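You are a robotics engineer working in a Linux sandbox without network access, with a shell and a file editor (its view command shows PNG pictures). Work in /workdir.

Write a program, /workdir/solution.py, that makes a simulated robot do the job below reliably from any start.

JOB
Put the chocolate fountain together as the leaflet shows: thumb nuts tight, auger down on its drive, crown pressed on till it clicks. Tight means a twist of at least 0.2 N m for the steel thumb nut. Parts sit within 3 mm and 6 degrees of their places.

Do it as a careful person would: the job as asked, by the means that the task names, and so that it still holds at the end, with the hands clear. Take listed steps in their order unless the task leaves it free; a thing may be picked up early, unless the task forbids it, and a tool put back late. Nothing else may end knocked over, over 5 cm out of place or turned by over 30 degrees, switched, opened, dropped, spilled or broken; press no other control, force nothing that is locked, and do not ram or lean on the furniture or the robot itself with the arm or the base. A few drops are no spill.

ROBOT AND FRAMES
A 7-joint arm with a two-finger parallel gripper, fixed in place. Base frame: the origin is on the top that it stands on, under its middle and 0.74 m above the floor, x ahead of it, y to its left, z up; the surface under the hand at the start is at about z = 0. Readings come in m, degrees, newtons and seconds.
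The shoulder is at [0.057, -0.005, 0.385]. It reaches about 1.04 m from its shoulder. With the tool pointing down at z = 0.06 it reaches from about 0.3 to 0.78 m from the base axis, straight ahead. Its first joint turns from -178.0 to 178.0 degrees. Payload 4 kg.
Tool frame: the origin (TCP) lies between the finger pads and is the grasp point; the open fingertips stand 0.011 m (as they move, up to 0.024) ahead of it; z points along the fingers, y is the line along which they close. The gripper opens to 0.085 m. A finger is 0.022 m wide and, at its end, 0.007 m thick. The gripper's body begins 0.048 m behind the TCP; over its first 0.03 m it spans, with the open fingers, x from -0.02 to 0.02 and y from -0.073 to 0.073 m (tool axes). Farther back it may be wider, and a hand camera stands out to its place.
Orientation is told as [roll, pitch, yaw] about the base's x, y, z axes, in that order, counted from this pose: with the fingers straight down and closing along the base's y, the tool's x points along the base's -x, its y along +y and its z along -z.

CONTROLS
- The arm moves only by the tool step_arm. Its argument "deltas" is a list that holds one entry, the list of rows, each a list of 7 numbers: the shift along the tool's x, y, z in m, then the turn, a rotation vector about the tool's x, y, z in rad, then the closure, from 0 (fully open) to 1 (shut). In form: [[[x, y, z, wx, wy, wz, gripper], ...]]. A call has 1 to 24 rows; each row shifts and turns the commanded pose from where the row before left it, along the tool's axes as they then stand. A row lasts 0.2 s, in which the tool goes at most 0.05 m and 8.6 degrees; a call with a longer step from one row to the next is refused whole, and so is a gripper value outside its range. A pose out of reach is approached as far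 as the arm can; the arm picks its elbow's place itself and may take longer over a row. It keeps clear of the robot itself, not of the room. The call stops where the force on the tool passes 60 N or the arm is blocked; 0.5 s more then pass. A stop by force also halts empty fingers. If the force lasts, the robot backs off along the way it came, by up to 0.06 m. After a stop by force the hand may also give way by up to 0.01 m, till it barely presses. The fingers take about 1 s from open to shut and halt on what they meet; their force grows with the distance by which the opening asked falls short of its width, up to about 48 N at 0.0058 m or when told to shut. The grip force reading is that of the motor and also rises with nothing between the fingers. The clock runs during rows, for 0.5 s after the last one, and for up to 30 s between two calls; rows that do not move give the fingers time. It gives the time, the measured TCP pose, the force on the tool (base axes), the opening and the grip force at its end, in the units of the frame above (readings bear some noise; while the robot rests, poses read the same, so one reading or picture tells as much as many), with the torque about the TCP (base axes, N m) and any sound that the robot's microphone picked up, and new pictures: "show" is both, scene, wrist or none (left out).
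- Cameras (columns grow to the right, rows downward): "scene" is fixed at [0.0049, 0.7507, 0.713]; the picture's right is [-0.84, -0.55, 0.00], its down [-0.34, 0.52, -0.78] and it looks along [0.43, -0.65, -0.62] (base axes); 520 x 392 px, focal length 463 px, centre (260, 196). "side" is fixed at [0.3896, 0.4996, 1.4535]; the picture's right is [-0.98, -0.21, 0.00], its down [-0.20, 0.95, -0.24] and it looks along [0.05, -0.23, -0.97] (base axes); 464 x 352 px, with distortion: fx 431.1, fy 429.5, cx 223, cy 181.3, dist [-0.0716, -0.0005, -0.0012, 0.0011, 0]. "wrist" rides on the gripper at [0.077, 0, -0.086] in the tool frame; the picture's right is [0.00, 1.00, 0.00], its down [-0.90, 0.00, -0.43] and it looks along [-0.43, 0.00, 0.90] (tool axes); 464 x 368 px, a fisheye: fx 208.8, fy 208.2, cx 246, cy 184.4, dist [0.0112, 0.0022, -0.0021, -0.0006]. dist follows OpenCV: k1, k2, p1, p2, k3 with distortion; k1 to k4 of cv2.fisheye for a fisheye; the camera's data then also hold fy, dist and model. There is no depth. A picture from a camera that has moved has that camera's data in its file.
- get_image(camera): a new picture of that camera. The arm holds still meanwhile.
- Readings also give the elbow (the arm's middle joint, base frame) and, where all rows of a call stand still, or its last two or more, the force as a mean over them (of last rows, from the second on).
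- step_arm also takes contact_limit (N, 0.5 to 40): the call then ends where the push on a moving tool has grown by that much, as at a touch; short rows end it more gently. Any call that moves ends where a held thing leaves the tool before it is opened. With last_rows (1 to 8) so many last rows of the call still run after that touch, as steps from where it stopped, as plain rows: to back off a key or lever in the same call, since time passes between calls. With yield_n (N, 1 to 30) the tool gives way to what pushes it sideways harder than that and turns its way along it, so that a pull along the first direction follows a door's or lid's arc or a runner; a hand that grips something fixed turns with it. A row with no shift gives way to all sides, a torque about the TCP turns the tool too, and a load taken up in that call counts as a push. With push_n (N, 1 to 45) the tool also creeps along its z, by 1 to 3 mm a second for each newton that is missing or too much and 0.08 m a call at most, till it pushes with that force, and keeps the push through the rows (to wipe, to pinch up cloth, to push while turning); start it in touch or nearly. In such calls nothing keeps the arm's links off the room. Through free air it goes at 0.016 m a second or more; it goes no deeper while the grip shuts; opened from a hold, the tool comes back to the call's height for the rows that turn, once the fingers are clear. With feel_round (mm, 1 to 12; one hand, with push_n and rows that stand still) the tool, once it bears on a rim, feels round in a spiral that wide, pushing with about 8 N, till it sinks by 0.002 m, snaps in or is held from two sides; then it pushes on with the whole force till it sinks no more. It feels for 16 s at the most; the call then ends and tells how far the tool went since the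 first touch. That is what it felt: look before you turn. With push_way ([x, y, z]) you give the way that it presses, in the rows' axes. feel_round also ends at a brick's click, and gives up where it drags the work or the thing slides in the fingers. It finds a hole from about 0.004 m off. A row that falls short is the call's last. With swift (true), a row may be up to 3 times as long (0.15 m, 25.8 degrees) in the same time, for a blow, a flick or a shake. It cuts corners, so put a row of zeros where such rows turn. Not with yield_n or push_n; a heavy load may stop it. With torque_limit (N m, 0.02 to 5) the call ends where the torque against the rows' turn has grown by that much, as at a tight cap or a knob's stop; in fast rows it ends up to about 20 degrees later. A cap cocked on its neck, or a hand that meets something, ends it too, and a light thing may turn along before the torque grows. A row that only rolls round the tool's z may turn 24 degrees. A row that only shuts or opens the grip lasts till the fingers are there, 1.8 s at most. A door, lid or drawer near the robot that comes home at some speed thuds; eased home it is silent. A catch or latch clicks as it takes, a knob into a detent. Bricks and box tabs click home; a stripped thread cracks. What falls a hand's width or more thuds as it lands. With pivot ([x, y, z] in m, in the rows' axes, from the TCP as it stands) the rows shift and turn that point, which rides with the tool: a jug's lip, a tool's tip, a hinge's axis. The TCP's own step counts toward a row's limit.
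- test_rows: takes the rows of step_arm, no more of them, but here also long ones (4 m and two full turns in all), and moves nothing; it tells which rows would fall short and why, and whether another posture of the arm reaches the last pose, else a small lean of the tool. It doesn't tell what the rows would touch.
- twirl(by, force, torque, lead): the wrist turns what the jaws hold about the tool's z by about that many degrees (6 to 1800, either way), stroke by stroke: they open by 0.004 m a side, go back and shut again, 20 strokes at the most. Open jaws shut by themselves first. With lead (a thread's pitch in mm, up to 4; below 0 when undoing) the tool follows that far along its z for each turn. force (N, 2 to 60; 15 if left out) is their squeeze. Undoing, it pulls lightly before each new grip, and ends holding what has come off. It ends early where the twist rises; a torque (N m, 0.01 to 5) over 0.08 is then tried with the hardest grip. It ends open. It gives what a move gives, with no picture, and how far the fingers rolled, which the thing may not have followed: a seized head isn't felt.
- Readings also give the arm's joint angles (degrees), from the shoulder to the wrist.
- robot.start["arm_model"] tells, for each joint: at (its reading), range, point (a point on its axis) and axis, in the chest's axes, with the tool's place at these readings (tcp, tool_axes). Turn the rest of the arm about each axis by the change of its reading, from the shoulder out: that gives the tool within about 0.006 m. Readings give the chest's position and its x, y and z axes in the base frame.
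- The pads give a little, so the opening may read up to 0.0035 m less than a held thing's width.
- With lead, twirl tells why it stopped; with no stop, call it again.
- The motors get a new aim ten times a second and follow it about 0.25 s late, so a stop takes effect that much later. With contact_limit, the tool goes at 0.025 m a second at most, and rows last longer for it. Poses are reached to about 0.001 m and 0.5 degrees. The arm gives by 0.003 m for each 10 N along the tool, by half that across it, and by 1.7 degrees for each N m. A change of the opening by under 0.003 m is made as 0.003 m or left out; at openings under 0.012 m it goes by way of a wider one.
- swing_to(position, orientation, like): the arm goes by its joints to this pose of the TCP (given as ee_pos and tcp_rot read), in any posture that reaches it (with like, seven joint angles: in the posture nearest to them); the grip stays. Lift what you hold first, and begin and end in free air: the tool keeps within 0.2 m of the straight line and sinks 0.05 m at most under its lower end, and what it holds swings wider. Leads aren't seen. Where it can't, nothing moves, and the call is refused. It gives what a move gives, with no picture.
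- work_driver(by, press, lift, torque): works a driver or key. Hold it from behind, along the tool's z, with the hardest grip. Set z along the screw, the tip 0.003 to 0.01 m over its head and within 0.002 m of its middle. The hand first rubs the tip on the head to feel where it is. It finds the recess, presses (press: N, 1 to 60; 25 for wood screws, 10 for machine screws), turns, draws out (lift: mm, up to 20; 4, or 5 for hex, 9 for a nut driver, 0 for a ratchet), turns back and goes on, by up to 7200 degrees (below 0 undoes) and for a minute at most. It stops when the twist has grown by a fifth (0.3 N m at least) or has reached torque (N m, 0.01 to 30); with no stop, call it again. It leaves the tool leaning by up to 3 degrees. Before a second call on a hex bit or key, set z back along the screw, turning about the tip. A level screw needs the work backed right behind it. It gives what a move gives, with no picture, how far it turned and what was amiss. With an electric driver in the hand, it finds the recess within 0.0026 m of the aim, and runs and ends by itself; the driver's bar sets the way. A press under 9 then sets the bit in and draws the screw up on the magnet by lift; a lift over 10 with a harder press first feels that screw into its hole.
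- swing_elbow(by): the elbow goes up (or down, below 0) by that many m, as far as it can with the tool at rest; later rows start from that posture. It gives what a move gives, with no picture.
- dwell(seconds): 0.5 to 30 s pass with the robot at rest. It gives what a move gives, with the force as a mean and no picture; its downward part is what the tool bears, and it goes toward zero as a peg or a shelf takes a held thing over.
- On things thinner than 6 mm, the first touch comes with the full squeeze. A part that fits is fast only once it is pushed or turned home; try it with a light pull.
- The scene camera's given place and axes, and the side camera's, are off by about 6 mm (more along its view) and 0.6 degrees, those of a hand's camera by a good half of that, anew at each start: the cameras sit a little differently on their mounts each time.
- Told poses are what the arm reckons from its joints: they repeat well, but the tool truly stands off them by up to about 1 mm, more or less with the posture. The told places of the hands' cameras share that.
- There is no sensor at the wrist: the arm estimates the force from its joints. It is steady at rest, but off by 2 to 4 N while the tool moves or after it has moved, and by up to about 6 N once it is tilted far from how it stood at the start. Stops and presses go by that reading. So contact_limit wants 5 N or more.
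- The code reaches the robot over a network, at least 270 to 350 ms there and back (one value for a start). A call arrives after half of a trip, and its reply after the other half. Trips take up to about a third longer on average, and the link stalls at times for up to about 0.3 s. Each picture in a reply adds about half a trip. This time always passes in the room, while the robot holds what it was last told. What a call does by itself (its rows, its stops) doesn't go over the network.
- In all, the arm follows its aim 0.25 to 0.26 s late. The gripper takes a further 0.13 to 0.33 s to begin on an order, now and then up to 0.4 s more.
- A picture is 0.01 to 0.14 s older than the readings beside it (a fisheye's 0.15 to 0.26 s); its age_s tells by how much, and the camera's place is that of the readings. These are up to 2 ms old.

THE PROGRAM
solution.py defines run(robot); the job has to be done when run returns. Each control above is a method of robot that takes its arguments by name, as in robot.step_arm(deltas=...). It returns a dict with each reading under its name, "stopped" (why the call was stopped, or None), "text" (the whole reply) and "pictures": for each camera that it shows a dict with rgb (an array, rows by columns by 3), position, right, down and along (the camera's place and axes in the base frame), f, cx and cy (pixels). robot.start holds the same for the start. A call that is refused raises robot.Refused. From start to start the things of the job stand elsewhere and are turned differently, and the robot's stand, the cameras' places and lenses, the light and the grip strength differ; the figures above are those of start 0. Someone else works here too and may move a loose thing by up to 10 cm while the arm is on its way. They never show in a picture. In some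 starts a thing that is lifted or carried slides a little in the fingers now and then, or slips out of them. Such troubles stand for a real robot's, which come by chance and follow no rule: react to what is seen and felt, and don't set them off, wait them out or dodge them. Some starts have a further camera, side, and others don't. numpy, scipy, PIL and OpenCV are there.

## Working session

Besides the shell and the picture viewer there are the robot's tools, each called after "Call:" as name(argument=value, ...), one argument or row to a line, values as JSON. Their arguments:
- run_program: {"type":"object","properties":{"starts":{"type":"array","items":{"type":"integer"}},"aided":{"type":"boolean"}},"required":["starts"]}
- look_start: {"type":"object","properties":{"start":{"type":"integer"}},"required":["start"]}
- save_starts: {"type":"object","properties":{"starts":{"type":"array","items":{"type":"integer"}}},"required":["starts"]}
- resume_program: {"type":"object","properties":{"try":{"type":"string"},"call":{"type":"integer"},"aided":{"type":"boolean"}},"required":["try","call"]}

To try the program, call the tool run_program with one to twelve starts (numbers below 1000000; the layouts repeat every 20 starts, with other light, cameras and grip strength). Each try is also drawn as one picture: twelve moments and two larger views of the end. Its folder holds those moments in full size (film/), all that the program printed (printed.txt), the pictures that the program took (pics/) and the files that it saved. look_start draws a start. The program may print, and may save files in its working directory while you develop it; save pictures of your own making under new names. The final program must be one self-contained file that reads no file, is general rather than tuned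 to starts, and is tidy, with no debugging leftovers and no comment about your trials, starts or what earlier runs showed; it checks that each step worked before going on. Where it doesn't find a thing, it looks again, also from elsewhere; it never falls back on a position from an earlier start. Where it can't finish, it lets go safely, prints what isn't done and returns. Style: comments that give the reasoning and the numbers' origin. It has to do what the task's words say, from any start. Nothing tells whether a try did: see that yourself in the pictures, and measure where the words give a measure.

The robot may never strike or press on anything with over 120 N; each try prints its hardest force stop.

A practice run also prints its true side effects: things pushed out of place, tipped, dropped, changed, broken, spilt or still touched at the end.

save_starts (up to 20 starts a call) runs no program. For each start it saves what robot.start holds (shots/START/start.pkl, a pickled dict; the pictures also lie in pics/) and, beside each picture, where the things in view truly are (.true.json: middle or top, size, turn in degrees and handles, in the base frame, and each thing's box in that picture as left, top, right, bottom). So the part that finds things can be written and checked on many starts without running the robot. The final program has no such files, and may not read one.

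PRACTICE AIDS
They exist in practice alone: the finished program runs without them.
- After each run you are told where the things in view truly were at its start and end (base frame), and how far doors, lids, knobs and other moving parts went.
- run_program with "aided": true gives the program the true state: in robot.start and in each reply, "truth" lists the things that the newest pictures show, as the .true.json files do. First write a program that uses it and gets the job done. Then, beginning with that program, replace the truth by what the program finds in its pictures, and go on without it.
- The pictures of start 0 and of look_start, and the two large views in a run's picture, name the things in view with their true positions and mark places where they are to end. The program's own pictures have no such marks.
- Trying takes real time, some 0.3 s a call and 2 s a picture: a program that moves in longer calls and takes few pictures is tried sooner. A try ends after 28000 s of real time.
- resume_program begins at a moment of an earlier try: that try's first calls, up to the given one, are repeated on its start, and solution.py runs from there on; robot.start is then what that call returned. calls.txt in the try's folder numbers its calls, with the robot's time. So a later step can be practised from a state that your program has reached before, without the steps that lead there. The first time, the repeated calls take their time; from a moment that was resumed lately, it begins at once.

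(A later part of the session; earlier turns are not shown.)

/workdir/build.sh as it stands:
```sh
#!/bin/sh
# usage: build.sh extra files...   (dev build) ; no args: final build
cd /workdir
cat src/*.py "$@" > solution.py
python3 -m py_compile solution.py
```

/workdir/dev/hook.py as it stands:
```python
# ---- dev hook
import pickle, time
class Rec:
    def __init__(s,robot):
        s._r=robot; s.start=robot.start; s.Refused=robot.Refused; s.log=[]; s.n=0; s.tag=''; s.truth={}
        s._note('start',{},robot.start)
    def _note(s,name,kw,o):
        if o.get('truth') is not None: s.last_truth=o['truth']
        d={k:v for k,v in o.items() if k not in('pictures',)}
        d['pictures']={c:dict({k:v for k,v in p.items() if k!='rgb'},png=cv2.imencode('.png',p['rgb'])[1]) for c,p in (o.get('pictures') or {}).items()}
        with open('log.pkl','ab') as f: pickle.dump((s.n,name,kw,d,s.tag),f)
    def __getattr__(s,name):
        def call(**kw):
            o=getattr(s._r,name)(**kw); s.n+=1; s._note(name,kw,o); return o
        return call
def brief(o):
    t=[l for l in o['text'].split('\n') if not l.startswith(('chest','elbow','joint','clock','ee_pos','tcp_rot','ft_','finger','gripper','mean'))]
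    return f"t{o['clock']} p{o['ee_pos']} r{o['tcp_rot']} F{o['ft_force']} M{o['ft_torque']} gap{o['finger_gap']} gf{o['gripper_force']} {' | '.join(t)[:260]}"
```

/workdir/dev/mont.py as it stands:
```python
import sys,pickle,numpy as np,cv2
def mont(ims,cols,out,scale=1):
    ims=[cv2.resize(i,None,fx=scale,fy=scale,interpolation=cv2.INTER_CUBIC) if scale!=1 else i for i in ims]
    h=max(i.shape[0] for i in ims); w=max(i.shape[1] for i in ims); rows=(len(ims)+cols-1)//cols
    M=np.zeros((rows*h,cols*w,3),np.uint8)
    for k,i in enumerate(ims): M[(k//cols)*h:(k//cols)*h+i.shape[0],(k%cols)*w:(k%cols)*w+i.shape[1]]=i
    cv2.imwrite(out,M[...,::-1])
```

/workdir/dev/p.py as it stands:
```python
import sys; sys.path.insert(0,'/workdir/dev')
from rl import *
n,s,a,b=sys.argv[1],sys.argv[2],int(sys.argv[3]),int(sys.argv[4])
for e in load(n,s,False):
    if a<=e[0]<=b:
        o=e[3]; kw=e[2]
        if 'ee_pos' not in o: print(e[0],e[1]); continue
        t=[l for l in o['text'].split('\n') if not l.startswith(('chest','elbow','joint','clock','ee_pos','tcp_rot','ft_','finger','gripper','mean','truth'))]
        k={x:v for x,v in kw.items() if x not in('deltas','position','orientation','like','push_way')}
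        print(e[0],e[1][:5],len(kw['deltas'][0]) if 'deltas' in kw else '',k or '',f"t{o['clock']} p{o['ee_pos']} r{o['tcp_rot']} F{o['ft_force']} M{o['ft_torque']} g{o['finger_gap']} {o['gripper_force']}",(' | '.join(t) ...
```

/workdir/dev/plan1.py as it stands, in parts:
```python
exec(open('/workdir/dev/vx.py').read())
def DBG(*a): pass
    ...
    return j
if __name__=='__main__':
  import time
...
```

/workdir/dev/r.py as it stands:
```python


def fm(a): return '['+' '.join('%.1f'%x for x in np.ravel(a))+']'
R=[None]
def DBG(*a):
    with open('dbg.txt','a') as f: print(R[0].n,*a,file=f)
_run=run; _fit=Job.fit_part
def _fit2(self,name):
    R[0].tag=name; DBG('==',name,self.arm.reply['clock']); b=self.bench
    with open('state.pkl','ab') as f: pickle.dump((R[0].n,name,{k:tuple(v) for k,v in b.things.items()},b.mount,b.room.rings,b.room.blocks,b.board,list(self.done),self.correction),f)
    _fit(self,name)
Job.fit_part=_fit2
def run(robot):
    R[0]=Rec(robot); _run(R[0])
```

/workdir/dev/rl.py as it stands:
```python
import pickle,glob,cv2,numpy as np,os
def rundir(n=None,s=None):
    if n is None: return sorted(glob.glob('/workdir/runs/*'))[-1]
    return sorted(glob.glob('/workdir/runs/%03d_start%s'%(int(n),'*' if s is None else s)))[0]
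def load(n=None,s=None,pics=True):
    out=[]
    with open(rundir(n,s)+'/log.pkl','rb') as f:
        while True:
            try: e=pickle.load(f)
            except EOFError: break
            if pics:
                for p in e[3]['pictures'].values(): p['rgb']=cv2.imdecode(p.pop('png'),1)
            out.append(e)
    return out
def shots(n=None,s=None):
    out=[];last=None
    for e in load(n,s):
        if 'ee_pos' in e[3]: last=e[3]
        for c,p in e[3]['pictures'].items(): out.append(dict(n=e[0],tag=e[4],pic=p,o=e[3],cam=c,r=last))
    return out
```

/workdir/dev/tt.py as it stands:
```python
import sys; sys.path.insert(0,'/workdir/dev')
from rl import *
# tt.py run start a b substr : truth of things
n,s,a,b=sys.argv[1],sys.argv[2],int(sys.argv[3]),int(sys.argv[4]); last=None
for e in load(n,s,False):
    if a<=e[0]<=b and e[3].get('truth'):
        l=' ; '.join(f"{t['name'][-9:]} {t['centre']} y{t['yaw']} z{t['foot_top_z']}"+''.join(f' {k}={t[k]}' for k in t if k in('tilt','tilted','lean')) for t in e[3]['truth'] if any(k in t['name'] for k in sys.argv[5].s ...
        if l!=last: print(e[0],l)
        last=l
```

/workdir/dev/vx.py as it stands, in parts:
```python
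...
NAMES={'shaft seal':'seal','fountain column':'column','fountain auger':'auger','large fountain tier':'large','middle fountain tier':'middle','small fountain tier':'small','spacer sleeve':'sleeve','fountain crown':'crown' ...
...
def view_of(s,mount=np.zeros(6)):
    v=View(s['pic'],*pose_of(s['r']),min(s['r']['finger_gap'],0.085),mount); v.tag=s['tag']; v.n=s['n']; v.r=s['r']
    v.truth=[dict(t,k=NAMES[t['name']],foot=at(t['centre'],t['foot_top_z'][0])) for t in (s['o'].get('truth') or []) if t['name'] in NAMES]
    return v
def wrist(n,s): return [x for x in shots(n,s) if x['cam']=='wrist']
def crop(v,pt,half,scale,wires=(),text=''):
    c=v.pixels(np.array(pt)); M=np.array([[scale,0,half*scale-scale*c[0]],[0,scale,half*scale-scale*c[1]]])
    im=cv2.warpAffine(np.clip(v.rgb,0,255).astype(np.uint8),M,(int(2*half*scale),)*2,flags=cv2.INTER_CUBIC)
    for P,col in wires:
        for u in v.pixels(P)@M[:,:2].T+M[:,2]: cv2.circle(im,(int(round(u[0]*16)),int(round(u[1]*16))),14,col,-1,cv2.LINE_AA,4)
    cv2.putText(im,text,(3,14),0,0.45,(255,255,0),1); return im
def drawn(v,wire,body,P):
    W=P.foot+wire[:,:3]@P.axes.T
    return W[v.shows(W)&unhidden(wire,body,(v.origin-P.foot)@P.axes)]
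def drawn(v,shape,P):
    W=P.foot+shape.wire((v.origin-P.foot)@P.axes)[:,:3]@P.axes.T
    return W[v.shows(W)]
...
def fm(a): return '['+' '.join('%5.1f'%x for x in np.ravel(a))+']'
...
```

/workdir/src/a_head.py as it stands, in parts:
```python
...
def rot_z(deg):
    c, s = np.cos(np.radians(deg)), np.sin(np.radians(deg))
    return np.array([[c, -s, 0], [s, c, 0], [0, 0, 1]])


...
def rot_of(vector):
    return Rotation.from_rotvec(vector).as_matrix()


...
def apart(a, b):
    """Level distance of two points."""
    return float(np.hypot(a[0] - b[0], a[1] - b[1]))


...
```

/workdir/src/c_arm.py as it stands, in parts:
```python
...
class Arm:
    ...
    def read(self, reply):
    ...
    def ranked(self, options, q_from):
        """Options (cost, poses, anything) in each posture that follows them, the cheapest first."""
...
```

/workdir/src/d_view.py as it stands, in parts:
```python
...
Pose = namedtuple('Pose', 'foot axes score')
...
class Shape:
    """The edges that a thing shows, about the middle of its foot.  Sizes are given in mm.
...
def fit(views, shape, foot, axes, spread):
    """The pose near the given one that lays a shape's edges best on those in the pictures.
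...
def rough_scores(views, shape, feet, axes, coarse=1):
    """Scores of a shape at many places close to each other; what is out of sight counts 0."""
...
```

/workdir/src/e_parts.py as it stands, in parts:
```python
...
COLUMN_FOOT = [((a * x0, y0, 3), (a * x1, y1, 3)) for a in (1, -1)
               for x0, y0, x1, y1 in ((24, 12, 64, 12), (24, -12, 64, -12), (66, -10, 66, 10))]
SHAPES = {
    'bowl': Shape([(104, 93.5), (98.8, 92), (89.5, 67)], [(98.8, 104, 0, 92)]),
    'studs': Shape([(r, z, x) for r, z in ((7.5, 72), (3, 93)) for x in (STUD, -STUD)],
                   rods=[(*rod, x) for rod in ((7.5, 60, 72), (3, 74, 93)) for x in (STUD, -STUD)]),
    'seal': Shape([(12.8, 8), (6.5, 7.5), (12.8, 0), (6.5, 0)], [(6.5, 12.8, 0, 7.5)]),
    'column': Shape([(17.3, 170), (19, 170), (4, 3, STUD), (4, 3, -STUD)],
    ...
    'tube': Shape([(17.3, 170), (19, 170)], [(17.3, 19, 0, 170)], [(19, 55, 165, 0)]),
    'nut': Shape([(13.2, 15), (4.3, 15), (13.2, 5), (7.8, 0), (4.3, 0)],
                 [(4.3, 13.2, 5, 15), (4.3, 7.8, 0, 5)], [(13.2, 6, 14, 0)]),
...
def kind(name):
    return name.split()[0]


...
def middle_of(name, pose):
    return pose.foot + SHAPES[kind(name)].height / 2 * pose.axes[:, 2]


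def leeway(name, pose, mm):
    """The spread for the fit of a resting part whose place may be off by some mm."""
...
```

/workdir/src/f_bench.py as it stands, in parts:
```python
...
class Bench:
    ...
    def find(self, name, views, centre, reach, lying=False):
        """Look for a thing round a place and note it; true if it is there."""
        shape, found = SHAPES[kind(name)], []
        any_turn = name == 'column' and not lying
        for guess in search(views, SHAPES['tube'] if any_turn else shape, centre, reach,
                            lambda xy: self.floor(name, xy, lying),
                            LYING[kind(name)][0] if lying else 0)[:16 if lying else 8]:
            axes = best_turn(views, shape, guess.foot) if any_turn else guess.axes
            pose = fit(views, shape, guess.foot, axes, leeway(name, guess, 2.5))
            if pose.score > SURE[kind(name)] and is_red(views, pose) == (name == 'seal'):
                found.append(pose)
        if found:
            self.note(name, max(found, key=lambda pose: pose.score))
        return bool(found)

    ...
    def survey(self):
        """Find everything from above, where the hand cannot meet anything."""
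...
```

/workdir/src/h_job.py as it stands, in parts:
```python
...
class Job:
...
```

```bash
            if stiff or not views or not self.measure_nut(name, views + [bench.look()]):
                z = max(foot[2] - turned() / 360 * PITCH, home)
                bench.note(name, Pose(at(foot, z), UPRIGHT, 1))
            back = [(*arm.aim, NUT_LOOSE), *arc(turned(), 0)]
        else:
            raise Trouble('it does not get tight')
        arm.move((*arm.aim, NUT_LOOSE), *arc(turned(), 0), turn=8.5)
        views = [bench.look()]
        arm.move(*arc(0, span), turn=8.5)
        self.measure_nut(name, views + [bench.look()])
        self.hand.withdraw()
        if bench.things[name].foot[2] > home + 0.003:
            raise Trouble('it is tight before it is down')

''')
sub(f,"""            (_, *turn), _ = arm.go_to_best([(0, [raised(t[0], 0.05), *t], None) for t in turns])
""","""            _, *turn = arm.go_to_best([(0, [raised(t[0], 0.05), *t], None) for t in turns]).poses
""")
sub(f,'''        """Do what a part needs once it sits on its mate, and see that it is home."""''','''        """Do what a part needs once it sits on its mate, and see that it is home.

        Tiers and sleeves need nothing: they were felt to bear at the right height on the column.
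        """''')
sub(f,"""        if self.height(name) > 0.004:
            raise Trouble('it is not down in its place')
""","""        if name in ('seal', 'column', 'crown') and self.height(name) > 0.004:
            raise Trouble('it is not down in its place')
""")
sub(f,"last = bench.things[name].foot if name in bench.things else bench.board[0]","last = middle_of(name, bench.things[name]) if name in bench.things else bench.board[0]")
sub(f,"pose.foot[2] < seat.rest + 0.002:","pose.foot[2] < seat.rest + 0.006:")
sub(f,"for tries_left in (3, 2, 1, 0):","for tries_left in range(6, -1, -1):")
sub(f,"if not isinstance(trouble, Lost):","if not isinstance(trouble, Lost):")
E
sed -i 's/cost,qs,poses,lean=j.hand.plan(name,lambda lean:j.ways_home(name,lean))/j.hand.grip=GRIPS[kind(name)] if stands(b.things[name]) else LYING_GRIPS[name]; lean=j.hand.best_lean(name,lambda lean:j.ways_home(name,lean)); pk=next(j.arm.ranked(j.hand.ways_to_take(name,lean),j.arm.q)); cost=pk.cost/; s/pl=j.arm.choose(j.ways_home(name,lean),qs\[0\]); j.arm.q=pl\[1\]\[0\]/pl=next(j.arm.ranked(j.ways_home(name,lean),pk.q)); j.arm.q=pl.q; sk=kind(name)=="nut" and next(j.arm.ranked(j.strokes(name),pl.q))/; s|f./s{pl\[3\]\[1\]}.|f"/s{sk.extra[1]}l{sk.extra[2]}"|' dev/plan1.py
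sed -i "s/        if k=='leaflet':/        if k=='column' and t['tilt']: A=rot_z(t['yaw'])@rot_of([np.radians(91.8),0,0]); b.note(n,Pose(np.array(c)-.085*A[:,2],A,1))\n        if k=='leaflet':/" dev/plan1.py
(python3 dev/plan1.py 0 1 2 3 4 5 6 7 8 9 > /tmp/p1.txt 2>&1 &) ; python3 dev/plan1.py 10 11 12 13 14 15 16 17 18 19 > /tmp/p2.txt 2>&1; sleep 5; cat /tmp/p1.txt /tmp/p2.txt
```

```text
0 sea:0/46/27 col:15/75/32 nut:20/22/39/s90l20 nut:20/21/49/s90l20 aug:0/43/36 lar:-62/64/46 sle:-56/24/27 mid:-54/22/28 sle:-56/27/27 sma:-42/39/32 cro:0/68/31 5s
1 sea:0/74/23 col:45/63/61 nut 1:none nut:20/21/61/s90l20 aug:0/71/45 lar:-62/37/41 sle:-56/50/33 mid:-54/16/33 sle:-56/42/34 sma:-42/20/25 cro:0/55/27 7s
2 sea:0/28/31 col:15/65/27 nut:20/22/29/s90l20 nut:20/23/57/s45l44 aug:0/47/28 lar:-62/63/62 sle:-56/89/42 mid:-54/26/46 sle:-56/83/30 sma:-42/25/29 cro:0/72/28 6s
3 sea:0/20/12 col:15/62/24 nut:20/19/31/s90l20 nut:20/19/38/s90l20 aug:0/40/37 lar:-62/71/50 sle:-56/74/31 mid:-54/77/26 sle:-56/29/25 sma:-42/19/23 cro:0/70/25 5s
4 sea:0/14/14 col:15/59/27 nut:20/20/28/s90l20 nut:20/19/39/s90l20 aug:0/39/51 lar:-62/58/40 sle:-56/70/26 mid:-54/68/29 sle:-56/27/23 sma:-42/30/28 cro:0/63/28 5s
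5 sea:0/25/12 col:15/63/24 nut:20/17/34/s90l20 nut:20/25/47/s90l20 aug:0/28/36 lar:-62/57/41 sle:-56/79/45 mid:-54/21/34 sle:-56/41/33 sma:-42/30/30 cro:0/51/26 4s
6 sea:0/24/11 col:15/62/26 nut:20/18/27/s90l20 nut:20/18/52/s90l20 aug:0/48/34 lar:-62/65/46 sle:-56/76/29 mid:-54/23/34 sle:-56/82/29 sma:-42/26/26 cro:0/65/26 5s
7 sea:0/26/12 col:15/58/30 nut:20/18/26/s90l20 nut:20/22/48/s90l20 aug:0/25/59 lar:-62/72/27 sle:-56/50/26 mid:-54/51/41 sle:-56/26/23 sma:-42/21/25 cro:0/60/27 6s
8 sea:0/22/12 col:15/65/24 nut:20/18/33/s90l20 nut:20/18/42/s90l20 aug:0/40/32 lar:-62/66/49 sle:-56/72/29 mid:-54/25/37 sle:-56/81/30 sma:-42/25/28 cro:0/64/26 5s
9 sea:0/42/18 col:15/52/26 nut:20/21/34/s90l20 nut:20/26/44/s90l20 aug:0/28/40 lar:-62/71/32 sle:-56/36/26 mid:-54/27/23 sle:-52/46/27 sma:-42/28/29 cro:0/39/71 7s
10 sea:0/42/24 col:15/50/30 nut:20/22/26/s90l20 nut:20/21/54/s45l44 aug:0/48/38 lar:-62/54/53 sle:-56/63/37 mid:-54/38/35 sle:-56/82/28 sma:-42/19/24 cro:0/65/60 6s
11 sea:0/15/12 col:15/43/26 nut:20/24/23/s90l20 nut:20/24/54/s90l20 aug:10/51/48 lar:-62/65/35 sle:-56/71/26 mid:-54/19/23 sle:-56/79/33 sma:-42/43/37 cro:0/38/67 5s
12 sea:0/15/12 col:15/43/28 nut:20/18/26/s90l20 nut:20/43/31/s90l20 aug:10/38/36 lar:-62/67/35 sle:-56/21/25 mid:-54/22/28 sle:-56/25/22 sma:-42/47/40 cro:0/40/34 4s
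13 sea:0/35/28 col:15/57/22 nut:20/23/38/s90l44 nut:20/28/47/s90l20 aug:10/38/33 lar:-62/67/58 sle:-56/72/39 mid:-54/32/45 sle:-56/85/28 sma:-42/28/31 cro:0/72/30 5s
14 sea:0/31/12 col:15/60/25 nut:20/20/25/s90l20 nut:20/22/49/s90l20 aug:0/26/38 lar:-62/73/46 sle:-56/39/25 mid:-54/21/23 sle:-52/49/21 sma:-42/27/29 cro:0/36/71 7s
15 sea:0/39/21 col:15/73/30 nut:20/21/36/s45l20 nut:20/24/36/s90l20 aug:10/38/39 lar:-62/63/52 sle:-56/72/36 mid:-54/23/37 sle:-56/85/27 sma:-42/24/28 cro:0/78/30 5s
16 sea:0/37/16 col:15/64/26 nut:20/18/33/s90l20 nut:20/20/43/s90l20 aug:0/35/42 lar:-62/66/44 sle:-56/45/23 mid:-54/20/24 sle:-52/51/23 sma:-42/30/30 cro:0/34/69 5s
17 sea:0/26/17 col:15/62/28 nut:20/22/36/s90l20 nut:20/29/45/s90l20 aug:0/39/38 lar:-62/60/41 sle:-56/41/33 mid:-54/18/32 sle:-56/44/36 sma:-42/23/26 cro:0/59/31 5s
18 sea:0/20/12 col:15/57/25 nut:20/18/27/s90l20 nut:20/17/52/s90l20 aug:0/47/35 lar:-62/60/45 sle:-56/72/29 mid:-54/23/34 sle:-56/79/24 sma:-42/33/27 cro:0/66/26 5s
19 sea:0/54/22 col:22/65/29 nut:20/22/27/s90l20 nut:20/26/47/s90l20 aug:0/55/45 lar:-62/70/34 sle:-56/37/29 mid:-54/22/23 sle:-52/49/32 sma:-42/29/29 cro:0/46/62 7s
```

```bash
cd /workdir
cat > dev/replay.py <<'E'
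exec(open('/workdir/dev/vx.py').read())
import time
class Out(Exception): pass
def truth_of(L):
    T={}
    for e in L[:30]:
        for t in e[3].get('truth') or []:
            if t['name'] in NAMES: T[(NAMES[t['name']],tuple(np.round(t['centre'],2)))]=t
    return T
def replay(run,s,verbose=False):
    L=load(run,s); W=iter(wrist(run,s)[1:])
    class Rb: start=L[0][3]
    j=Job(Rb); b=j.bench
    def look():
        x=next(W,None)
        if x is None: raise Out
        return view_of(x,b.mount)
    b.look=look; b.look_at=lambda *a,**k: look(); j.arm.shift=lambda *a,**k: None
    return j,L
if __name__=='__main__':
  for s in sys.argv[2:]:
    j,L=replay(int(sys.argv[1]),int(s)); b=j.bench; t0=time.time()
    DBG=lambda *a: print('  ',*a)
    try: b.survey()
    except (Trouble,Out) as e: print(repr(e))
    T=truth_of(L); out=[]
    for k,p in b.things.items():
        c=[t for (n,_),t in T.items() if n==kind(k)]
        out.append('%s %.0f/%.2f'%(k[:3],1000*min([apart(t['centre'],middle_of(k,p)) for t in c],default=9),p.score))
    print(s,*out,'%.0fs'%(time.time()-t0),flush=True)
E
(python3 dev/replay.py 21 21 41 > /tmp/p1.txt 2>&1; python3 dev/replay.py 20 40 43 44 45 >> /tmp/p1.txt 2>&1 ) & python3 dev/replay.py 20 46 47 48 50 51 52 53 > /tmp/p2.txt 2>&1; wait; cat /tmp/p1.txt /tmp/p2.txt
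```

```text
   found column [251.6 281.3  24.6] [  0.5  -0.9  -0.0] 0.50
21 bow 4/0.41 sea 1/0.60 sle 0/0.33 sle 1/0.32 aug 0/0.50 cro 1/0.33 nut 1/0.51 nut 1/0.49 lar 4/0.39 mid 2/0.42 sma 2/0.37 col 95/0.50 25s
   found column [239.4 305.1  44.6] [  0.4  -0.9  -0.0] 0.50
41 bow 4/0.45 sea 1/0.56 sle 1/0.33 sle 0/0.37 aug 1/0.52 cro 2/0.36 nut 1/0.60 nut 1/0.58 lar 5/0.29 mid 6/0.39 sma 7/0.31 col 69/0.50 25s
40 bow 6/0.48 sea 1/0.61 sle 1/0.48 sle 0/0.47 col 1/0.35 aug 1/0.51 cro 1/0.40 nut 2/0.67 nut 2/0.64 lar 3/0.51 mid 2/0.42 sma 2/0.37 17s
43 bow 11/0.36 sea 1/0.59 sle 0/0.47 sle 1/0.42 col 1/0.36 aug 0/0.60 cro 1/0.40 nut 1/0.64 nut 1/0.62 lar 10/0.32 mid 8/0.31 sma 4/0.33 19s
   found large [744.2 -216.4   4.0] [  0.0   0.0   1.0] 0.34
   found small [869.4 -124.7   4.0] [  0.0   0.0   1.0] 0.37
44 bow 9/0.45 sea 1/0.58 sle 0/0.45 sle 1/0.39 col 1/0.35 aug 4/0.52 cro 1/0.37 nut 2/0.56 nut 1/0.56 mid 7/0.29 lar 3/0.34 sma 3/0.37 19s
45 bow 6/0.40 sea 1/0.58 sle 0/0.44 sle 1/0.43 col 1/0.35 aug 1/0.52 cro 1/0.36 nut 1/0.57 nut 1/0.57 lar 6/0.35 mid 3/0.35 sma 4/0.32 17s
46 bow 4/0.45 sea 1/0.57 sle 1/0.47 sle 1/0.44 col 0/0.37 aug 1/0.54 cro 0/0.42 nut 2/0.65 nut 1/0.63 lar 4/0.46 mid 2/0.40 sma 3/0.37 16s
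47 bow 7/0.41 sea 1/0.56 sle 2/0.47 sle 1/0.46 col 2/0.37 aug 1/0.62 cro 2/0.40 nut 1/0.72 nut 2/0.62 lar 1/0.36 mid 2/0.50 sma 2/0.44 16s
48 bow 4/0.47 sea 1/0.64 sle 1/0.48 sle 1/0.43 col 1/0.33 aug 0/0.56 cro 2/0.39 nut 0/0.63 nut 0/0.59 lar 1/0.38 mid 1/0.42 sma 2/0.38 16s
50 bow 8/0.37 sea 1/0.62 sle 1/0.45 sle 2/0.43 col 1/0.40 aug 1/0.58 cro 2/0.38 nut 1/0.60 nut 1/0.58 lar 4/0.44 mid 3/0.43 sma 4/0.37 16s
51 bow 2/0.45 sea 1/0.59 sle 1/0.51 sle 1/0.46 col 1/0.39 aug 0/0.61 cro 1/0.40 nut 1/0.66 nut 1/0.65 lar 1/0.53 mid 1/0.44 sma 1/0.35 17s
52 bow 4/0.45 sea 0/0.55 sle 1/0.50 sle 0/0.45 col 1/0.35 aug 1/0.57 cro 1/0.38 nut 1/0.69 nut 1/0.62 lar 5/0.49 mid 4/0.42 sma 4/0.36 15s
53 bow 1/0.47 sea 1/0.54 sle 1/0.44 sle 1/0.43 col 1/0.34 aug 1/0.58 cro 1/0.39 nut 2/0.63 nut 1/0.55 lar 6/0.44 mid 2/0.34 sma 5/0.31 17s
```

```bash
cd /workdir && cat > dev/e16.py <<'E'
exec(open('/workdir/dev/vx.py').read())
ims=[]
for s,(f,d) in ((21,([.2516,.2813,.0246],-61)),(41,([.2394,.3051,.0446],-64))):
    m=pickle.load(open(f'runs/021_start{s}/mount.pkl','rb')); W=wrist(21,s); print([x['n'] for x in W])
    V=[view_of(x,m) for x in W[-4:-2]]
    A=rot_z(117)@rot_of([np.radians(91.8),0,0]); P=Pose(np.array([.258,.295,.042])-.085*A[:,2],A,1)
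    P=fit(V,SHAPES['column'],P.foot,P.axes,leeway('column',P,2.5)); print(fm(1000*P.foot),P.axes.round(2),P.score,rough_scores(V,SHAPES['column'],P.foot[None],P.axes,2))
    B=rot_z(d+90)@rot_of([np.radians(91.8),0,0]); Q=Pose(np.array(f),B,1); Q=fit(V,SHAPES['column'],Q.foot,Q.axes,leeway('column',P,2.5)); print(Q.score,rough_scores(V,SHAPES['column'],Q.foot[None],Q.axes,2))
    for v in V:
        ims.append(crop(v,[.258,.295,.04],100,3.6,[(drawn(v,SHAPES['column'],P),(0,255,0)),(drawn(v,SHAPES['column'],Q),(255,0,0))],str(v.n)))
mont(ims[:2],2,'/workdir/v/a.png')
E
python3 dev/e16.py
```

```text
[0, 3, 5, 7, 9, 11, 13, 15, 17, 19, 21, 24]
[183.3 257.8  44.5] [[-0.45  0.02  0.9 ]
 [ 0.9   0.04  0.44]
 [-0.03  1.   -0.03]] 0.44790936798904457 [0.57322637]
0.501132401065343 [0.6187043]
[0, 3, 5, 7, 9, 11, 13, 15, 17, 19, 21, 24]
[183.0 256.6  44.7] [[-0.45  0.04  0.89]
 [ 0.89  0.    0.45]
 [ 0.02  1.   -0.04]] 0.44252605297435255 [0.59281712]
0.5014232519868916 [0.68324037]
```

View /workdir/v/a.png

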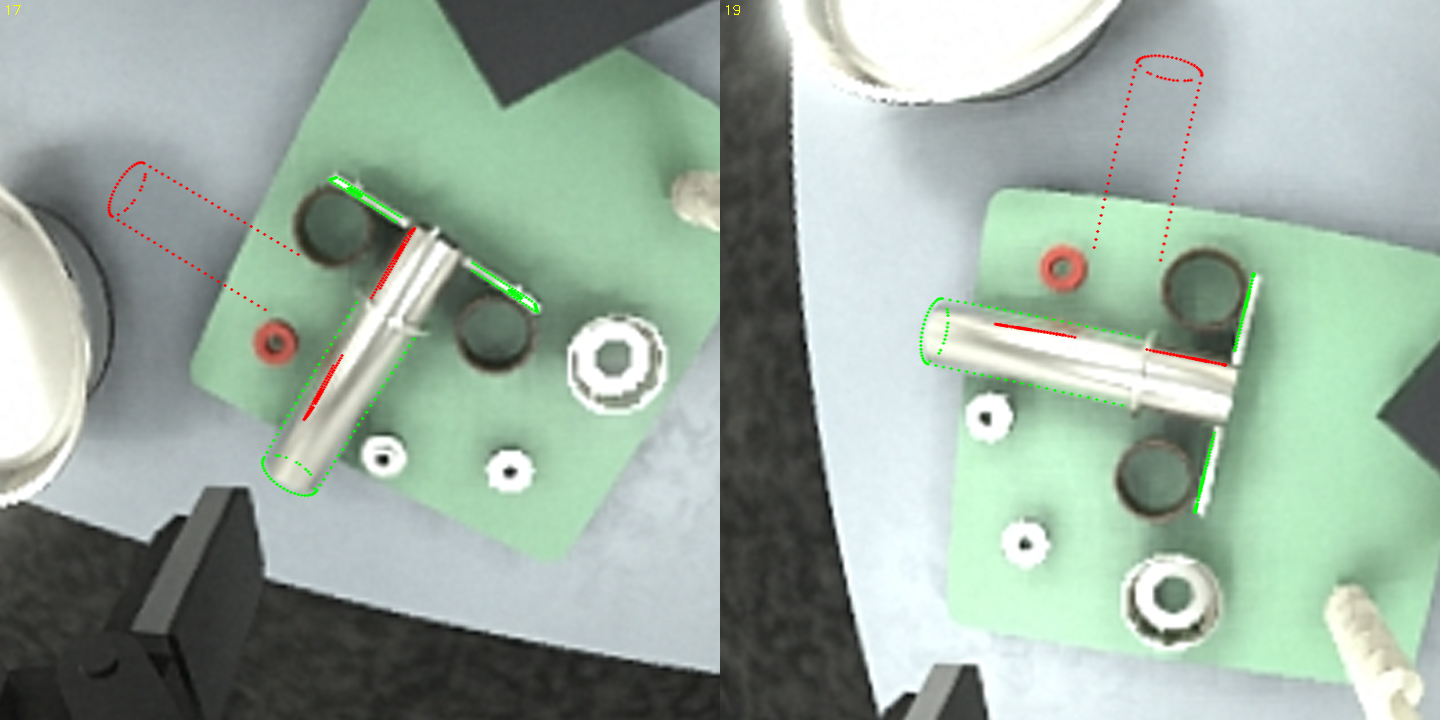

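```bash
cd /workdir && cat > dev/ed.py <<'E'
def sub(f,a,b):
    f='/workdir/src/'+f; s=open(f).read(); assert s.count(a)==1,(f,a,s.count(a)); open(f,'w').write(s.replace(a,b))
def cut(f,a,b,new):
    f='/workdir/src/'+f; s=open(f).read(); i=s.index(a); j=s.index(b,i) if b else len(s); open(f,'w').write(s[:i]+new+s[j:])
E
python3 - <<'E'
exec(open('/workdir/dev/ed.py').read())
sub('e_parts.py',"""    'nut': Shape(""","""    # Seen from above, a lying column shows its flanks best, and its foot only edge-on.
    'lying column': Shape([(19, 170), (23, 45)], [(0, 19, 0, 170)],
                          [(19, z, z + 36, 0) for z in (5, 55, 93, 131)], COLUMN_FOOT[::3]),
    'nut': Shape(""")
sub('f_bench.py',"""        shape, found = SHAPES[kind(name)], []
        any_turn""","""        shape, found = SHAPES['lying column' if name == 'column' and lying else kind(name)], []
        any_turn""")
E
python3 dev/replay.py 21 21 > /tmp/p1.txt 2>&1 & python3 dev/replay.py 21 41; wait; cat /tmp/p1.txt
```

```text
   found column [184.7 253.5  44.6] [  0.9   0.4  -0.0] 0.35
41 bow 4/0.45 sea 1/0.56 sle 1/0.33 sle 0/0.37 aug 1/0.52 cro 2/0.36 nut 1/0.60 nut 1/0.58 lar 5/0.29 mid 6/0.39 sma 7/0.31 col 5/0.35 27s
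   found column [185.0 254.5  44.7] [  0.9   0.4  -0.0] 0.36
21 bow 4/0.41 sea 1/0.60 sle 0/0.33 sle 1/0.32 aug 0/0.50 cro 1/0.33 nut 1/0.51 nut 1/0.49 lar 4/0.39 mid 2/0.42 sma 2/0.37 col 5/0.36 28s
```

```bash
cd /workdir && ./build.sh dev/hook.py dev/r.py && python3 -m pyflakes solution.py 2>/dev/null | head
```

```text
(no output)
```

Call:
run_program(
  starts=[21,42,44,50],
  aided=true,
)

```text
start 21: the program ran to its end; ended at 242 s after 105 calls; force stops 1, the hardest at 74 N; side effects: none; picture: runs/022_start21/film.png
truly, at the start (base frame, m): chocolate fountain base middle [0.46, 0.149, 0.047], turned 49.0 degrees; shaft seal middle [0.301, 0.262, 0.024], turned 121.0 degrees; fountain column middle [0.258, 0.295, 0.042], turned 117.0 degrees; fountain auger middle [0.048, 0.308, 0.104], turned 120.0 degrees; large fountain tier middle [0.628, -0.177, 0.025], turned 136.0 degrees; spacer sleeve middle [0.23, 0.222, 0.032], turned 126.0 degrees; middle fountain tier middle [0.614, -0.022, 0.025], turned 136.0 degrees; spacer sleeve middle [0.184, 0.32, 0.032], turned 122.0 degrees; small fountain tier middle [0.747, -0.074, 0.025], turned 136.0 degrees; fountain crown middle [0.133, 0.368, 0.034], turned 121.0 degrees; steel thumb nut middle [0.281, 0.354, 0.028], turned -5.0 degrees; steel thumb nut middle [0.219, 0.399, 0.028], turned 121.0 degrees; fountain parts board middle [0.17, 0.288, 0.01], turned 121.0 degrees
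truly, at the end (base frame, m): chocolate fountain base middle [0.46, 0.149, 0.047], turned 49.0 degrees; shaft seal middle [0.461, 0.149, 0.064], turned 106.0 degrees; fountain column middle [0.519, 0.085, 0.109], turned 49.0 degrees; fountain auger middle [0.048, 0.308, 0.104], turned 120.0 degrees; large fountain tier middle [0.628, -0.177, 0.025], turned 136.0 degrees; spacer sleeve middle [0.23, 0.222, 0.032], turned 126.0 degrees; middle fountain tier middle [0.614, -0.022, 0.025], turned 136.0 degrees; spacer sleeve middle [0.201, 0.346, 0.032], turned 122.0 degrees; small fountain tier middle [0.747, -0.074, 0.025], turned 136.0 degrees; fountain crown middle [0.133, 0.368, 0.034], turned 121.0 degrees; steel thumb nut middle [0.281, 0.354, 0.028], turned -5.0 degrees; steel thumb nut middle [0.219, 0.399, 0.028], turned 121.0 degrees; fountain tray middle [0.637, -0.093, 0.006], turned 136.0 degrees
column: it is not to be seen in its place
Stopped: stopped in row 5: the force on the tool passed its limit at 74 N (the readings are from after the stop); the commanded pose is now the measured one.  Not fitted: column, nut 1, nut 2, auger, large, sleeve 1, middle, sleeve 2, small, crown

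start 42: the program ran to its end; ended at 1149 s after 504 calls; force stops 0; side effects: none; picture: runs/022_start42/film.png
truly, at the start (base frame, m): chocolate fountain base middle [0.379, 0.115, 0.047], turned 46.0 degrees; shaft seal middle [0.289, 0.346, 0.024], turned 131.0 degrees; fountain column middle [0.112, 0.253, 0.105], turned 131.0 degrees; fountain auger middle [0.03, 0.348, 0.104], turned 131.0 degrees; large fountain tier middle [0.658, -0.189, 0.025], turned 142.0 degrees; spacer sleeve middle [0.22, 0.289, 0.032], turned 131.0 degrees; middle fountain tier middle [0.628, -0.036, 0.025], turned 142.0 degrees; spacer sleeve middle [0.162, 0.356, 0.032], turned 131.0 degrees; small fountain tier middle [0.766, -0.074, 0.025], turned 142.0 degrees; fountain crown middle [0.105, 0.423, 0.034], turned 131.0 degrees; steel thumb nut middle [0.237, 0.407, 0.028], turned 131.0 degrees; steel thumb nut middle [0.185, 0.468, 0.028], turned 131.0 degrees; fountain parts board middle [0.155, 0.349, 0.01], turned 131.0 degrees
truly, at the end (base frame, m): chocolate fountain base middle [0.379, 0.115, 0.047], turned 46.0 degrees; shaft seal middle [0.379, 0.115, 0.064], turned 86.0 degrees; fountain column middle [0.379, 0.115, 0.157], turned 46.0 degrees; fountain auger middle [0.379, 0.115, 0.168], turned 41.0 degrees; large fountain tier middle [0.379, 0.114, 0.121], turned 142.0 degrees; spacer sleeve middle [0.378, 0.114, 0.154], turned 86.0 degrees; middle fountain tier middle [0.379, 0.114, 0.164], turned 157.0 degrees; spacer sleeve middle [0.379, 0.115, 0.197], turned 86.0 degrees; small fountain tier middle [0.379, 0.115, 0.207], turned -142.0 degrees; fountain crown middle [0.379, 0.115, 0.246], turned 41.0 degrees; steel thumb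 nut middle [0.343, 0.077, 0.083], turned 26.0 degrees; steel thumb nut middle [0.415, 0.153, 0.083], turned 126.0 degrees
The fountain is put together.

start 44: the program ran to its end; ended at 1123 s after 475 calls; force stops 0; side effects: none; picture: runs/022_start44/film.png
truly, at the start (base frame, m): chocolate fountain base middle [0.544, 0.123, 0.047], turned 99.0 degrees; shaft seal middle [0.377, 0.353, 0.024], turned 146.0 degrees; fountain column middle [0.231, 0.216, 0.105], turned 146.0 degrees; fountain auger middle [0.127, 0.285, 0.104], turned 146.0 degrees; large fountain tier middle [0.745, -0.219, 0.025], turned 131.0 degrees; spacer sleeve middle [0.325, 0.279, 0.032], turned 146.0 degrees; middle fountain tier middle [0.743, -0.063, 0.025], turned 131.0 degrees; spacer sleeve middle [0.252, 0.328, 0.032], turned 146.0 degrees; small fountain tier middle [0.872, -0.125, 0.025], turned 131.0 degrees; fountain crown middle [0.179, 0.377, 0.034], turned 146.0 degrees; steel thumb nut middle [0.31, 0.397, 0.028], turned 146.0 degrees; steel thumb nut middle [0.244, 0.442, 0.028], turned 146.0 degrees; fountain parts board middle [0.246, 0.32, 0.01], turned 146.0 degrees
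truly, at the end (base frame, m): chocolate fountain base middle [0.544, 0.123, 0.047], turned 99.0 degrees; shaft seal middle [0.545, 0.123, 0.064], turned 112.0 degrees; fountain column middle [0.544, 0.123, 0.157], turned 100.0 degrees; fountain auger middle [0.544, 0.123, 0.168], turned 98.0 degrees; large fountain tier middle [0.545, 0.123, 0.121], turned 132.0 degrees; spacer sleeve middle [0.544, 0.124, 0.154], turned 142.0 degrees; middle fountain tier middle [0.544, 0.124, 0.164], turned 132.0 degrees; spacer sleeve middle [0.544, 0.124, 0.197], turned 85.0 degrees; small fountain tier middle [0.544, 0.124, 0.207], turned -167.0 degrees; fountain crown middle [0.544, 0.123, 0.246], turned 57.0 degrees; steel thumb nut middle [0.536, 0.175, 0.083], turned -76.0 degrees; steel thumb nut middle [0.552, 0.072, 0.083], turned -21.0 degrees; fountain leaflet middle [0.399, -0.215, 0.133], turned 123.0 degrees
seal: not where it was, looking again
The fountain is put together.

start 50: the program ran to its end; ended at 1266 s after 554 calls; force stops 0; side effects: none; picture: runs/022_start50/film.png
truly, at the start (base frame, m): chocolate fountain base middle [0.418, -0.123, 0.047], turned -3.0 degrees; shaft seal middle [0.423, 0.112, 0.024], turned 88.0 degrees; fountain column middle [0.229, 0.162, 0.105], turned 88.0 degrees; fountain auger middle [0.233, 0.287, 0.104], turned 88.0 degrees; large fountain tier middle [0.351, -0.449, 0.025], turned 92.0 degrees; spacer sleeve middle [0.333, 0.116, 0.032], turned 88.0 degrees; middle fountain tier middle [0.449, -0.327, 0.025], turned 92.0 degrees; spacer sleeve middle [0.336, 0.204, 0.032], turned 88.0 degrees; small fountain tier middle [0.508, -0.457, 0.025], turned 92.0 degrees; fountain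 crown middle [0.338, 0.292, 0.034], turned 88.0 degrees; steel thumb nut middle [0.425, 0.192, 0.028], turned 88.0 degrees; steel thumb nut middle [0.428, 0.272, 0.028], turned 88.0 degrees; fountain parts board middle [0.326, 0.205, 0.01], turned 88.0 degrees
truly, at the end (base frame, m): chocolate fountain base middle [0.418, -0.123, 0.047], turned -3.0 degrees; shaft seal middle [0.419, -0.123, 0.064], turned 43.0 degrees; fountain column middle [0.419, -0.123, 0.157], turned -4.0 degrees; fountain auger middle [0.418, -0.123, 0.168], turned -6.0 degrees; large fountain tier middle [0.419, -0.123, 0.121], turned 92.0 degrees; spacer sleeve middle [0.419, -0.122, 0.154], turned 74.0 degrees; middle fountain tier middle [0.419, -0.123, 0.164], turned 142.0 degrees; spacer sleeve middle [0.419, -0.122, 0.197], turned 59.0 degrees; small fountain tier middle [0.419, -0.122, 0.208], turned 110.0 degrees; fountain crown middle [0.419, -0.123, 0.246], turned 158.0 degrees; steel thumb nut middle [0.366, -0.12, 0.083], turned -35.0 degrees; steel thumb nut middle [0.47, -0.126, 0.083], turned 132.0 degrees; fountain tray middle [0.416, -0.395, 0.006], turned 92.0 degrees
nut 1: it has slid in the fingers
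The fountain is put together.
```

```bash
cd /workdir; sed -n '/== column/,$p' runs/022_start21/dbg.txt; python3 dev/p.py 22 21 70 106 90 | grep -v get_image | cut -c1-200; python3 dev/tt.py 22 21 70 106 column,sleeve | cut -c1-190
```

```text
69 == column 167.1
74 there column [-0.3 1.9 -0.1] 0.49
77 there column [-0.3 -0.3 -0.2] 0.43
83 hold column [0.2 -0.1 0.3] 0.2 tilt 0.5 s 0.66/0.44
83 base [-0.1 0.2] 0.34
85 hold column [0.4 0.2 0.3] 0.5 tilt 0.3 s 0.54/0.44
87 enter column [0.0 0.0] stop 79.1 [1.1 2.2 -2.0]
88 down column stop 1.1 [0.7 1.0 0.8]
93 seen column [1.0 0.1 0.3] 0.20
93 TROUBLE it is not to be seen in its place
70 step_ 1  t169.7 p[0.5081, 0.1616, 0.1756] r[0.0, 0.0, -75.1] F[-0.8, -0.1, 0.5] M[0.12, -0.28, -0.35] g0.0623 0.0 
71 step_ 1  t170.9 p[0.5077, 0.1624, 0.2063] r[0.1, 0.0, -75.0] F[-0.9, -3.1, -0.6] M[0.46, -0.2, -0.22] g0.0623 0.0 
72 swing   t174.7 p[0.2783, 0.3032, 0.1368] r[-0.3, 44.9, 26.4] F[-1.2, -1.9, -1.2] M[0.22, -0.09, -0.22] g0.0623 0.1 
73 step_ 1  t175.7 p[0.2784, 0.3043, 0.1067] r[-0.4, 45.0, 26.4] F[0.4, 0.7, -2.0] M[-0.02, 0.1, -0.16] g0.0623 0.0 
75 step_ 1  t177.4 p[0.278, 0.3056, 0.0861] r[-0.4, 45.1, 26.3] F[-1.5, -3.3, -1.7] M[0.41, -0.38, -0.38] g0.0626 0.0 
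76 step_ 8 {'contact_limit': 10} t179.8 p[0.278, 0.3058, 0.0465] r[-0.4, 45.0, 26.4] F[-1.5, -0.6, -1.9] M[0.11, -0.18, -0.13] g0.0623 0.1 
78 step_ 1  t182.2 p[0.2779, 0.3053, 0.0468] r[-0.3, 44.9, 26.4] F[0.0, -2.6, -2.0] M[0.34, 0.03, -0.39] g0.0381 42.3 
80 step_ 5  t184.6 p[0.278, 0.3055, 0.1067] r[0.0, 44.9, 26.6] F[-0.1, -1.8, -4.5] M[0.28, 0.03, -0.26] g0.0381 42.6 
81 swing   t191.6 p[0.456, 0.1528, 0.3794] r[0.1, -45.1, -41.0] F[1.5, 2.6, -3.6] M[-0.25, 0.09, -0.72] g0.0381 43.1 
82 step_ 5  t193.4 p[0.455, 0.1524, 0.2285] r[0.0, -45.1, -40.9] F[1.7, 2.2, -3.4] M[-0.26, -0.02, -0.44] g0.0381 42.7 
84 step_ 5 {'contact_limit': 12} t195.9 p[0.4558, 0.1524, 0.2071] r[0.0, -46.9, -41.5] F[0.3, 2.6, -4.1] M[-0.36, -0.19, -0.41] g0.0381 42.6 
86 step_ 1 {'contact_limit': 12} t197.4 p[0.4559, 0.1524, 0.2048] r[0.0, -46.8, -41.5] F[1.9, 1.1, -3.5] M[-0.12, 0.1, -0.4] g0.0381 42.8 
87 step_ 10 {'contact_limit': 7} t200.2 p[0.4557, 0.1524, 0.1853] r[0.1, -46.8, -41.6] F[1.1, 2.2, -2.0] M[-0.19, 0.03, -0.36] g0.0381 42.5 
88 step_ 9 {'contact_limit': 7} t202.3 p[0.4558, 0.153, 0.1793] r[0.2, -46.8, -41.6] F[0.7, 1.0, 0.8] M[-0.05, 0.0, -0.28] g0.0381 42.9 stopped in row 6: the force on the tool changed by as much as wa
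89 step_ 1  t203.9 p[0.4558, 0.153, 0.1793] r[0.2, -46.8, -41.6] F[1.2, 1.3, 1.0] M[-0.12, 0.04, -0.28] g0.0539 0.1 
90 step_ 5  t205.7 p[0.4393, 0.1675, 0.2298] r[0.2, -46.7, -41.6] F[0.1, 0.0, 0.1] M[-0.09, -0.02, -0.43] g0.0539 0.1 
92 step_ 2  t207.4 p[0.4725, 0.2049, 0.2595] r[0.0, -46.7, -41.6] F[0.0, 2.4, -1.2] M[-0.31, -0.13, -0.42] g0.0539 0.1 
94 step_ 1  t209.6 p[0.4722, 0.2047, 0.2599] r[0.2, -46.8, -41.6] F[-0.1, 2.2, -0.4] M[-0.3, -0.04, -0.44] g0.0661 0.1 
95 step_ 4  t211.2 p[0.4562, 0.2191, 0.3107] r[0.2, -46.8, -41.6] F[-0.6, 2.6, -1.5] M[-0.34, -0.04, -0.51] g0.0661 0.0 
96 step_ 1  t212.6 p[0.4556, 0.2187, 0.3406] r[0.3, -46.7, -41.7] F[0.4, 2.4, -1.2] M[-0.4, -0.22, -0.52] g0.0661 0.1 
97 swing   t222.8 p[0.4617, 0.1953, 0.2697] r[0.1, 17.0, 88.2] F[0.5, 0.9, -0.4] M[0.11, -0.09, -0.22] g0.0661 0.0 
98 step_ 3  t224.2 p[0.462, 0.1961, 0.17] r[0.1, 17.1, 88.3] F[0.3, -0.7, 0.9] M[0.2, -0.1, -0.26] g0.0661 0.1 
100 step_ 5  t227.1 p[0.462, 0.1955, 0.321] r[0.0, 17.0, 88.2] F[1.0, -0.5, -1.3] M[0.14, -0.07, -0.26] g0.0661 0.1 
101 swing   t231.9 p[0.7929, 0.2404, 0.4798] r[10.2, 64.1, -153.8] F[-0.5, 1.9, 0.9] M[-0.5, -0.07, -0.81] g0.0661 0.1 
102 swing   t236.8 p[0.4885, 0.1121, 0.3199] r[0.0, 17.0, -52.3] F[-0.6, -1.5, -0.1] M[0.18, -0.21, -0.37] g0.0661 0.1 
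103 step_ 5  t238.8 p[0.5081, 0.1159, 0.2121] r[2.5, 16.0, -51.4] F[-1.0, -0.8, 2.0] M[-0.05, -0.43, -0.25] g0.0689 0.2 stops so far: 1, the hardest at 74 N | stopped in row 5: the force on the tool p
104 step_ 1  t240.0 p[0.5079, 0.115, 0.2125] r[2.6, 16.0, -51.3] F[-2.2, -1.1, -0.5] M[0.21, -0.46, -0.28] g0.0812 0.2 stops so far: 1, the hardest at 74 N
105 step_ 6  t242.0 p[0.512, 0.1078, 0.2719] r[2.6, 15.9, -51.3] F[-2.3, -0.8, 2.5] M[0.03, -0.58, -0.55] g0.0812 0.1 stops so far: 1, the hardest at 74 N
70 in column [0.258, 0.295, 0.042] y117.0 z[0.016, 0.067] tilt=92 ; er sleeve [0.23, 0.222, 0.032] y126.0 z[0.02, 0.043] tilt=0 ; er sleeve [0.184, 0.32, 0.032] y122.0 z[0.02, 0.043] tilt=0
76 in column [0.258, 0.295, 0.042] y117.0 z[0.016, 0.067] tilt=92 ; er sleeve [0.23, 0.222, 0.032] y126.0 z[0.02, 0.043] tilt=0 ; er sleeve [0.201, 0.346, 0.032] y122.0 z[0.02, 0.043] tilt=0
80 in column [0.258, 0.295, 0.102] y117.0 z[0.076, 0.128] tilt=92 ; er sleeve [0.23, 0.222, 0.032] y126.0 z[0.02, 0.043] tilt=0 ; er sleeve [0.201, 0.346, 0.032] y122.0 z[0.02, 0.043] tilt=0
81 in column [0.46, 0.149, 0.357] y49.0 z[0.271, 0.443] tilt=2 ; er sleeve [0.23, 0.222, 0.032] y126.0 z[0.02, 0.043] tilt=0 ; er sleeve [0.201, 0.346, 0.032] y122.0 z[0.02, 0.043] tilt=0
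82 in column [0.459, 0.149, 0.206] y49.0 z[0.12, 0.292] tilt=2 ; er sleeve [0.23, 0.222, 0.032] y126.0 z[0.02, 0.043] tilt=0 ; er sleeve [0.201, 0.346, 0.032] y122.0 z[0.02, 0.043] tilt=0
83 in column [0.459, 0.148, 0.206] y49.0 z[0.12, 0.292] tilt=2 ; er sleeve [0.23, 0.222, 0.032] y126.0 z[0.02, 0.043] tilt=0 ; er sleeve [0.201, 0.346, 0.032] y122.0 z[0.02, 0.043] tilt=0
84 in column [0.46, 0.148, 0.185] y49.0 z[0.1, 0.27] tilt=0 ; er sleeve [0.23, 0.222, 0.032] y126.0 z[0.02, 0.043] tilt=0 ; er sleeve [0.201, 0.346, 0.032] y122.0 z[0.02, 0.043] tilt=0
86 in column [0.461, 0.148, 0.183] y49.0 z[0.097, 0.268] tilt=0 ; er sleeve [0.23, 0.222, 0.032] y126.0 z[0.02, 0.043] tilt=0 ; er sleeve [0.201, 0.346, 0.032] y122.0 z[0.02, 0.043] tilt=0
87 in column [0.46, 0.148, 0.163] y49.0 z[0.078, 0.248] tilt=0 ; er sleeve [0.23, 0.222, 0.032] y126.0 z[0.02, 0.043] tilt=0 ; er sleeve [0.201, 0.346, 0.032] y122.0 z[0.02, 0.043] tilt=0
88 in column [0.46, 0.149, 0.157] y49.0 z[0.072, 0.242] tilt=0 ; er sleeve [0.23, 0.222, 0.032] y126.0 z[0.02, 0.043] tilt=0 ; er sleeve [0.201, 0.346, 0.032] y122.0 z[0.02, 0.043] tilt=0
89 in column [0.459, 0.15, 0.157] y49.0 z[0.072, 0.242] tilt=1 ; er sleeve [0.23, 0.222, 0.032] y126.0 z[0.02, 0.043] tilt=0 ; er sleeve [0.201, 0.346, 0.032] y122.0 z[0.02, 0.043] tilt=0
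90 in column [0.46, 0.149, 0.157] y49.0 z[0.072, 0.242] tilt=0 ; er sleeve [0.23, 0.222, 0.032] y126.0 z[0.02, 0.043] tilt=0 ; er sleeve [0.201, 0.346, 0.032] y122.0 z[0.02, 0.043] tilt=0
92 in column [0.471, 0.156, 0.165] y46.0 z[0.07, 0.26] tilt=9 ; er sleeve [0.23, 0.222, 0.032] y126.0 z[0.02, 0.043] tilt=0 ; er sleeve [0.201, 0.346, 0.032] y122.0 z[0.02, 0.043] tilt=0
93 in column [0.475, 0.153, 0.165] y46.0 z[0.069, 0.261] tilt=11 ; er sleeve [0.23, 0.222, 0.032] y126.0 z[0.02, 0.043] tilt=0 ; er sleeve [0.201, 0.346, 0.032] y122.0 z[0.02, 0.043] tilt=0
94 in column [0.487, 0.14, 0.162] y47.0 z[0.066, 0.259] tilt=21 ; er sleeve [0.23, 0.222, 0.032] y126.0 z[0.02, 0.043] tilt=0 ; er sleeve [0.201, 0.346, 0.032] y122.0 z[0.02, 0.043] tilt=0
103 in column [0.466, 0.149, 0.169] y68.0 z[0.078, 0.26] tilt=9 ; er sleeve [0.23, 0.222, 0.032] y126.0 z[0.02, 0.043] tilt=0 ; er sleeve [0.201, 0.346, 0.032] y122.0 z[0.02, 0.043] tilt=0
104 in column [0.471, 0.125, 0.165] y52.0 z[0.071, 0.259] tilt=8 ; er sleeve [0.23, 0.222, 0.032] y126.0 z[0.02, 0.043] tilt=0 ; er sleeve [0.201, 0.346, 0.032] y122.0 z[0.02, 0.043] tilt=0
105 in column [0.52, 0.085, 0.109] y49.0 z[0.05, 0.168] tilt=68 ; er sleeve [0.23, 0.222, 0.032] y126.0 z[0.02, 0.043] tilt=0 ; er sleeve [0.201, 0.346, 0.032] y122.0 z[0.02, 0.043] tilt=0
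```

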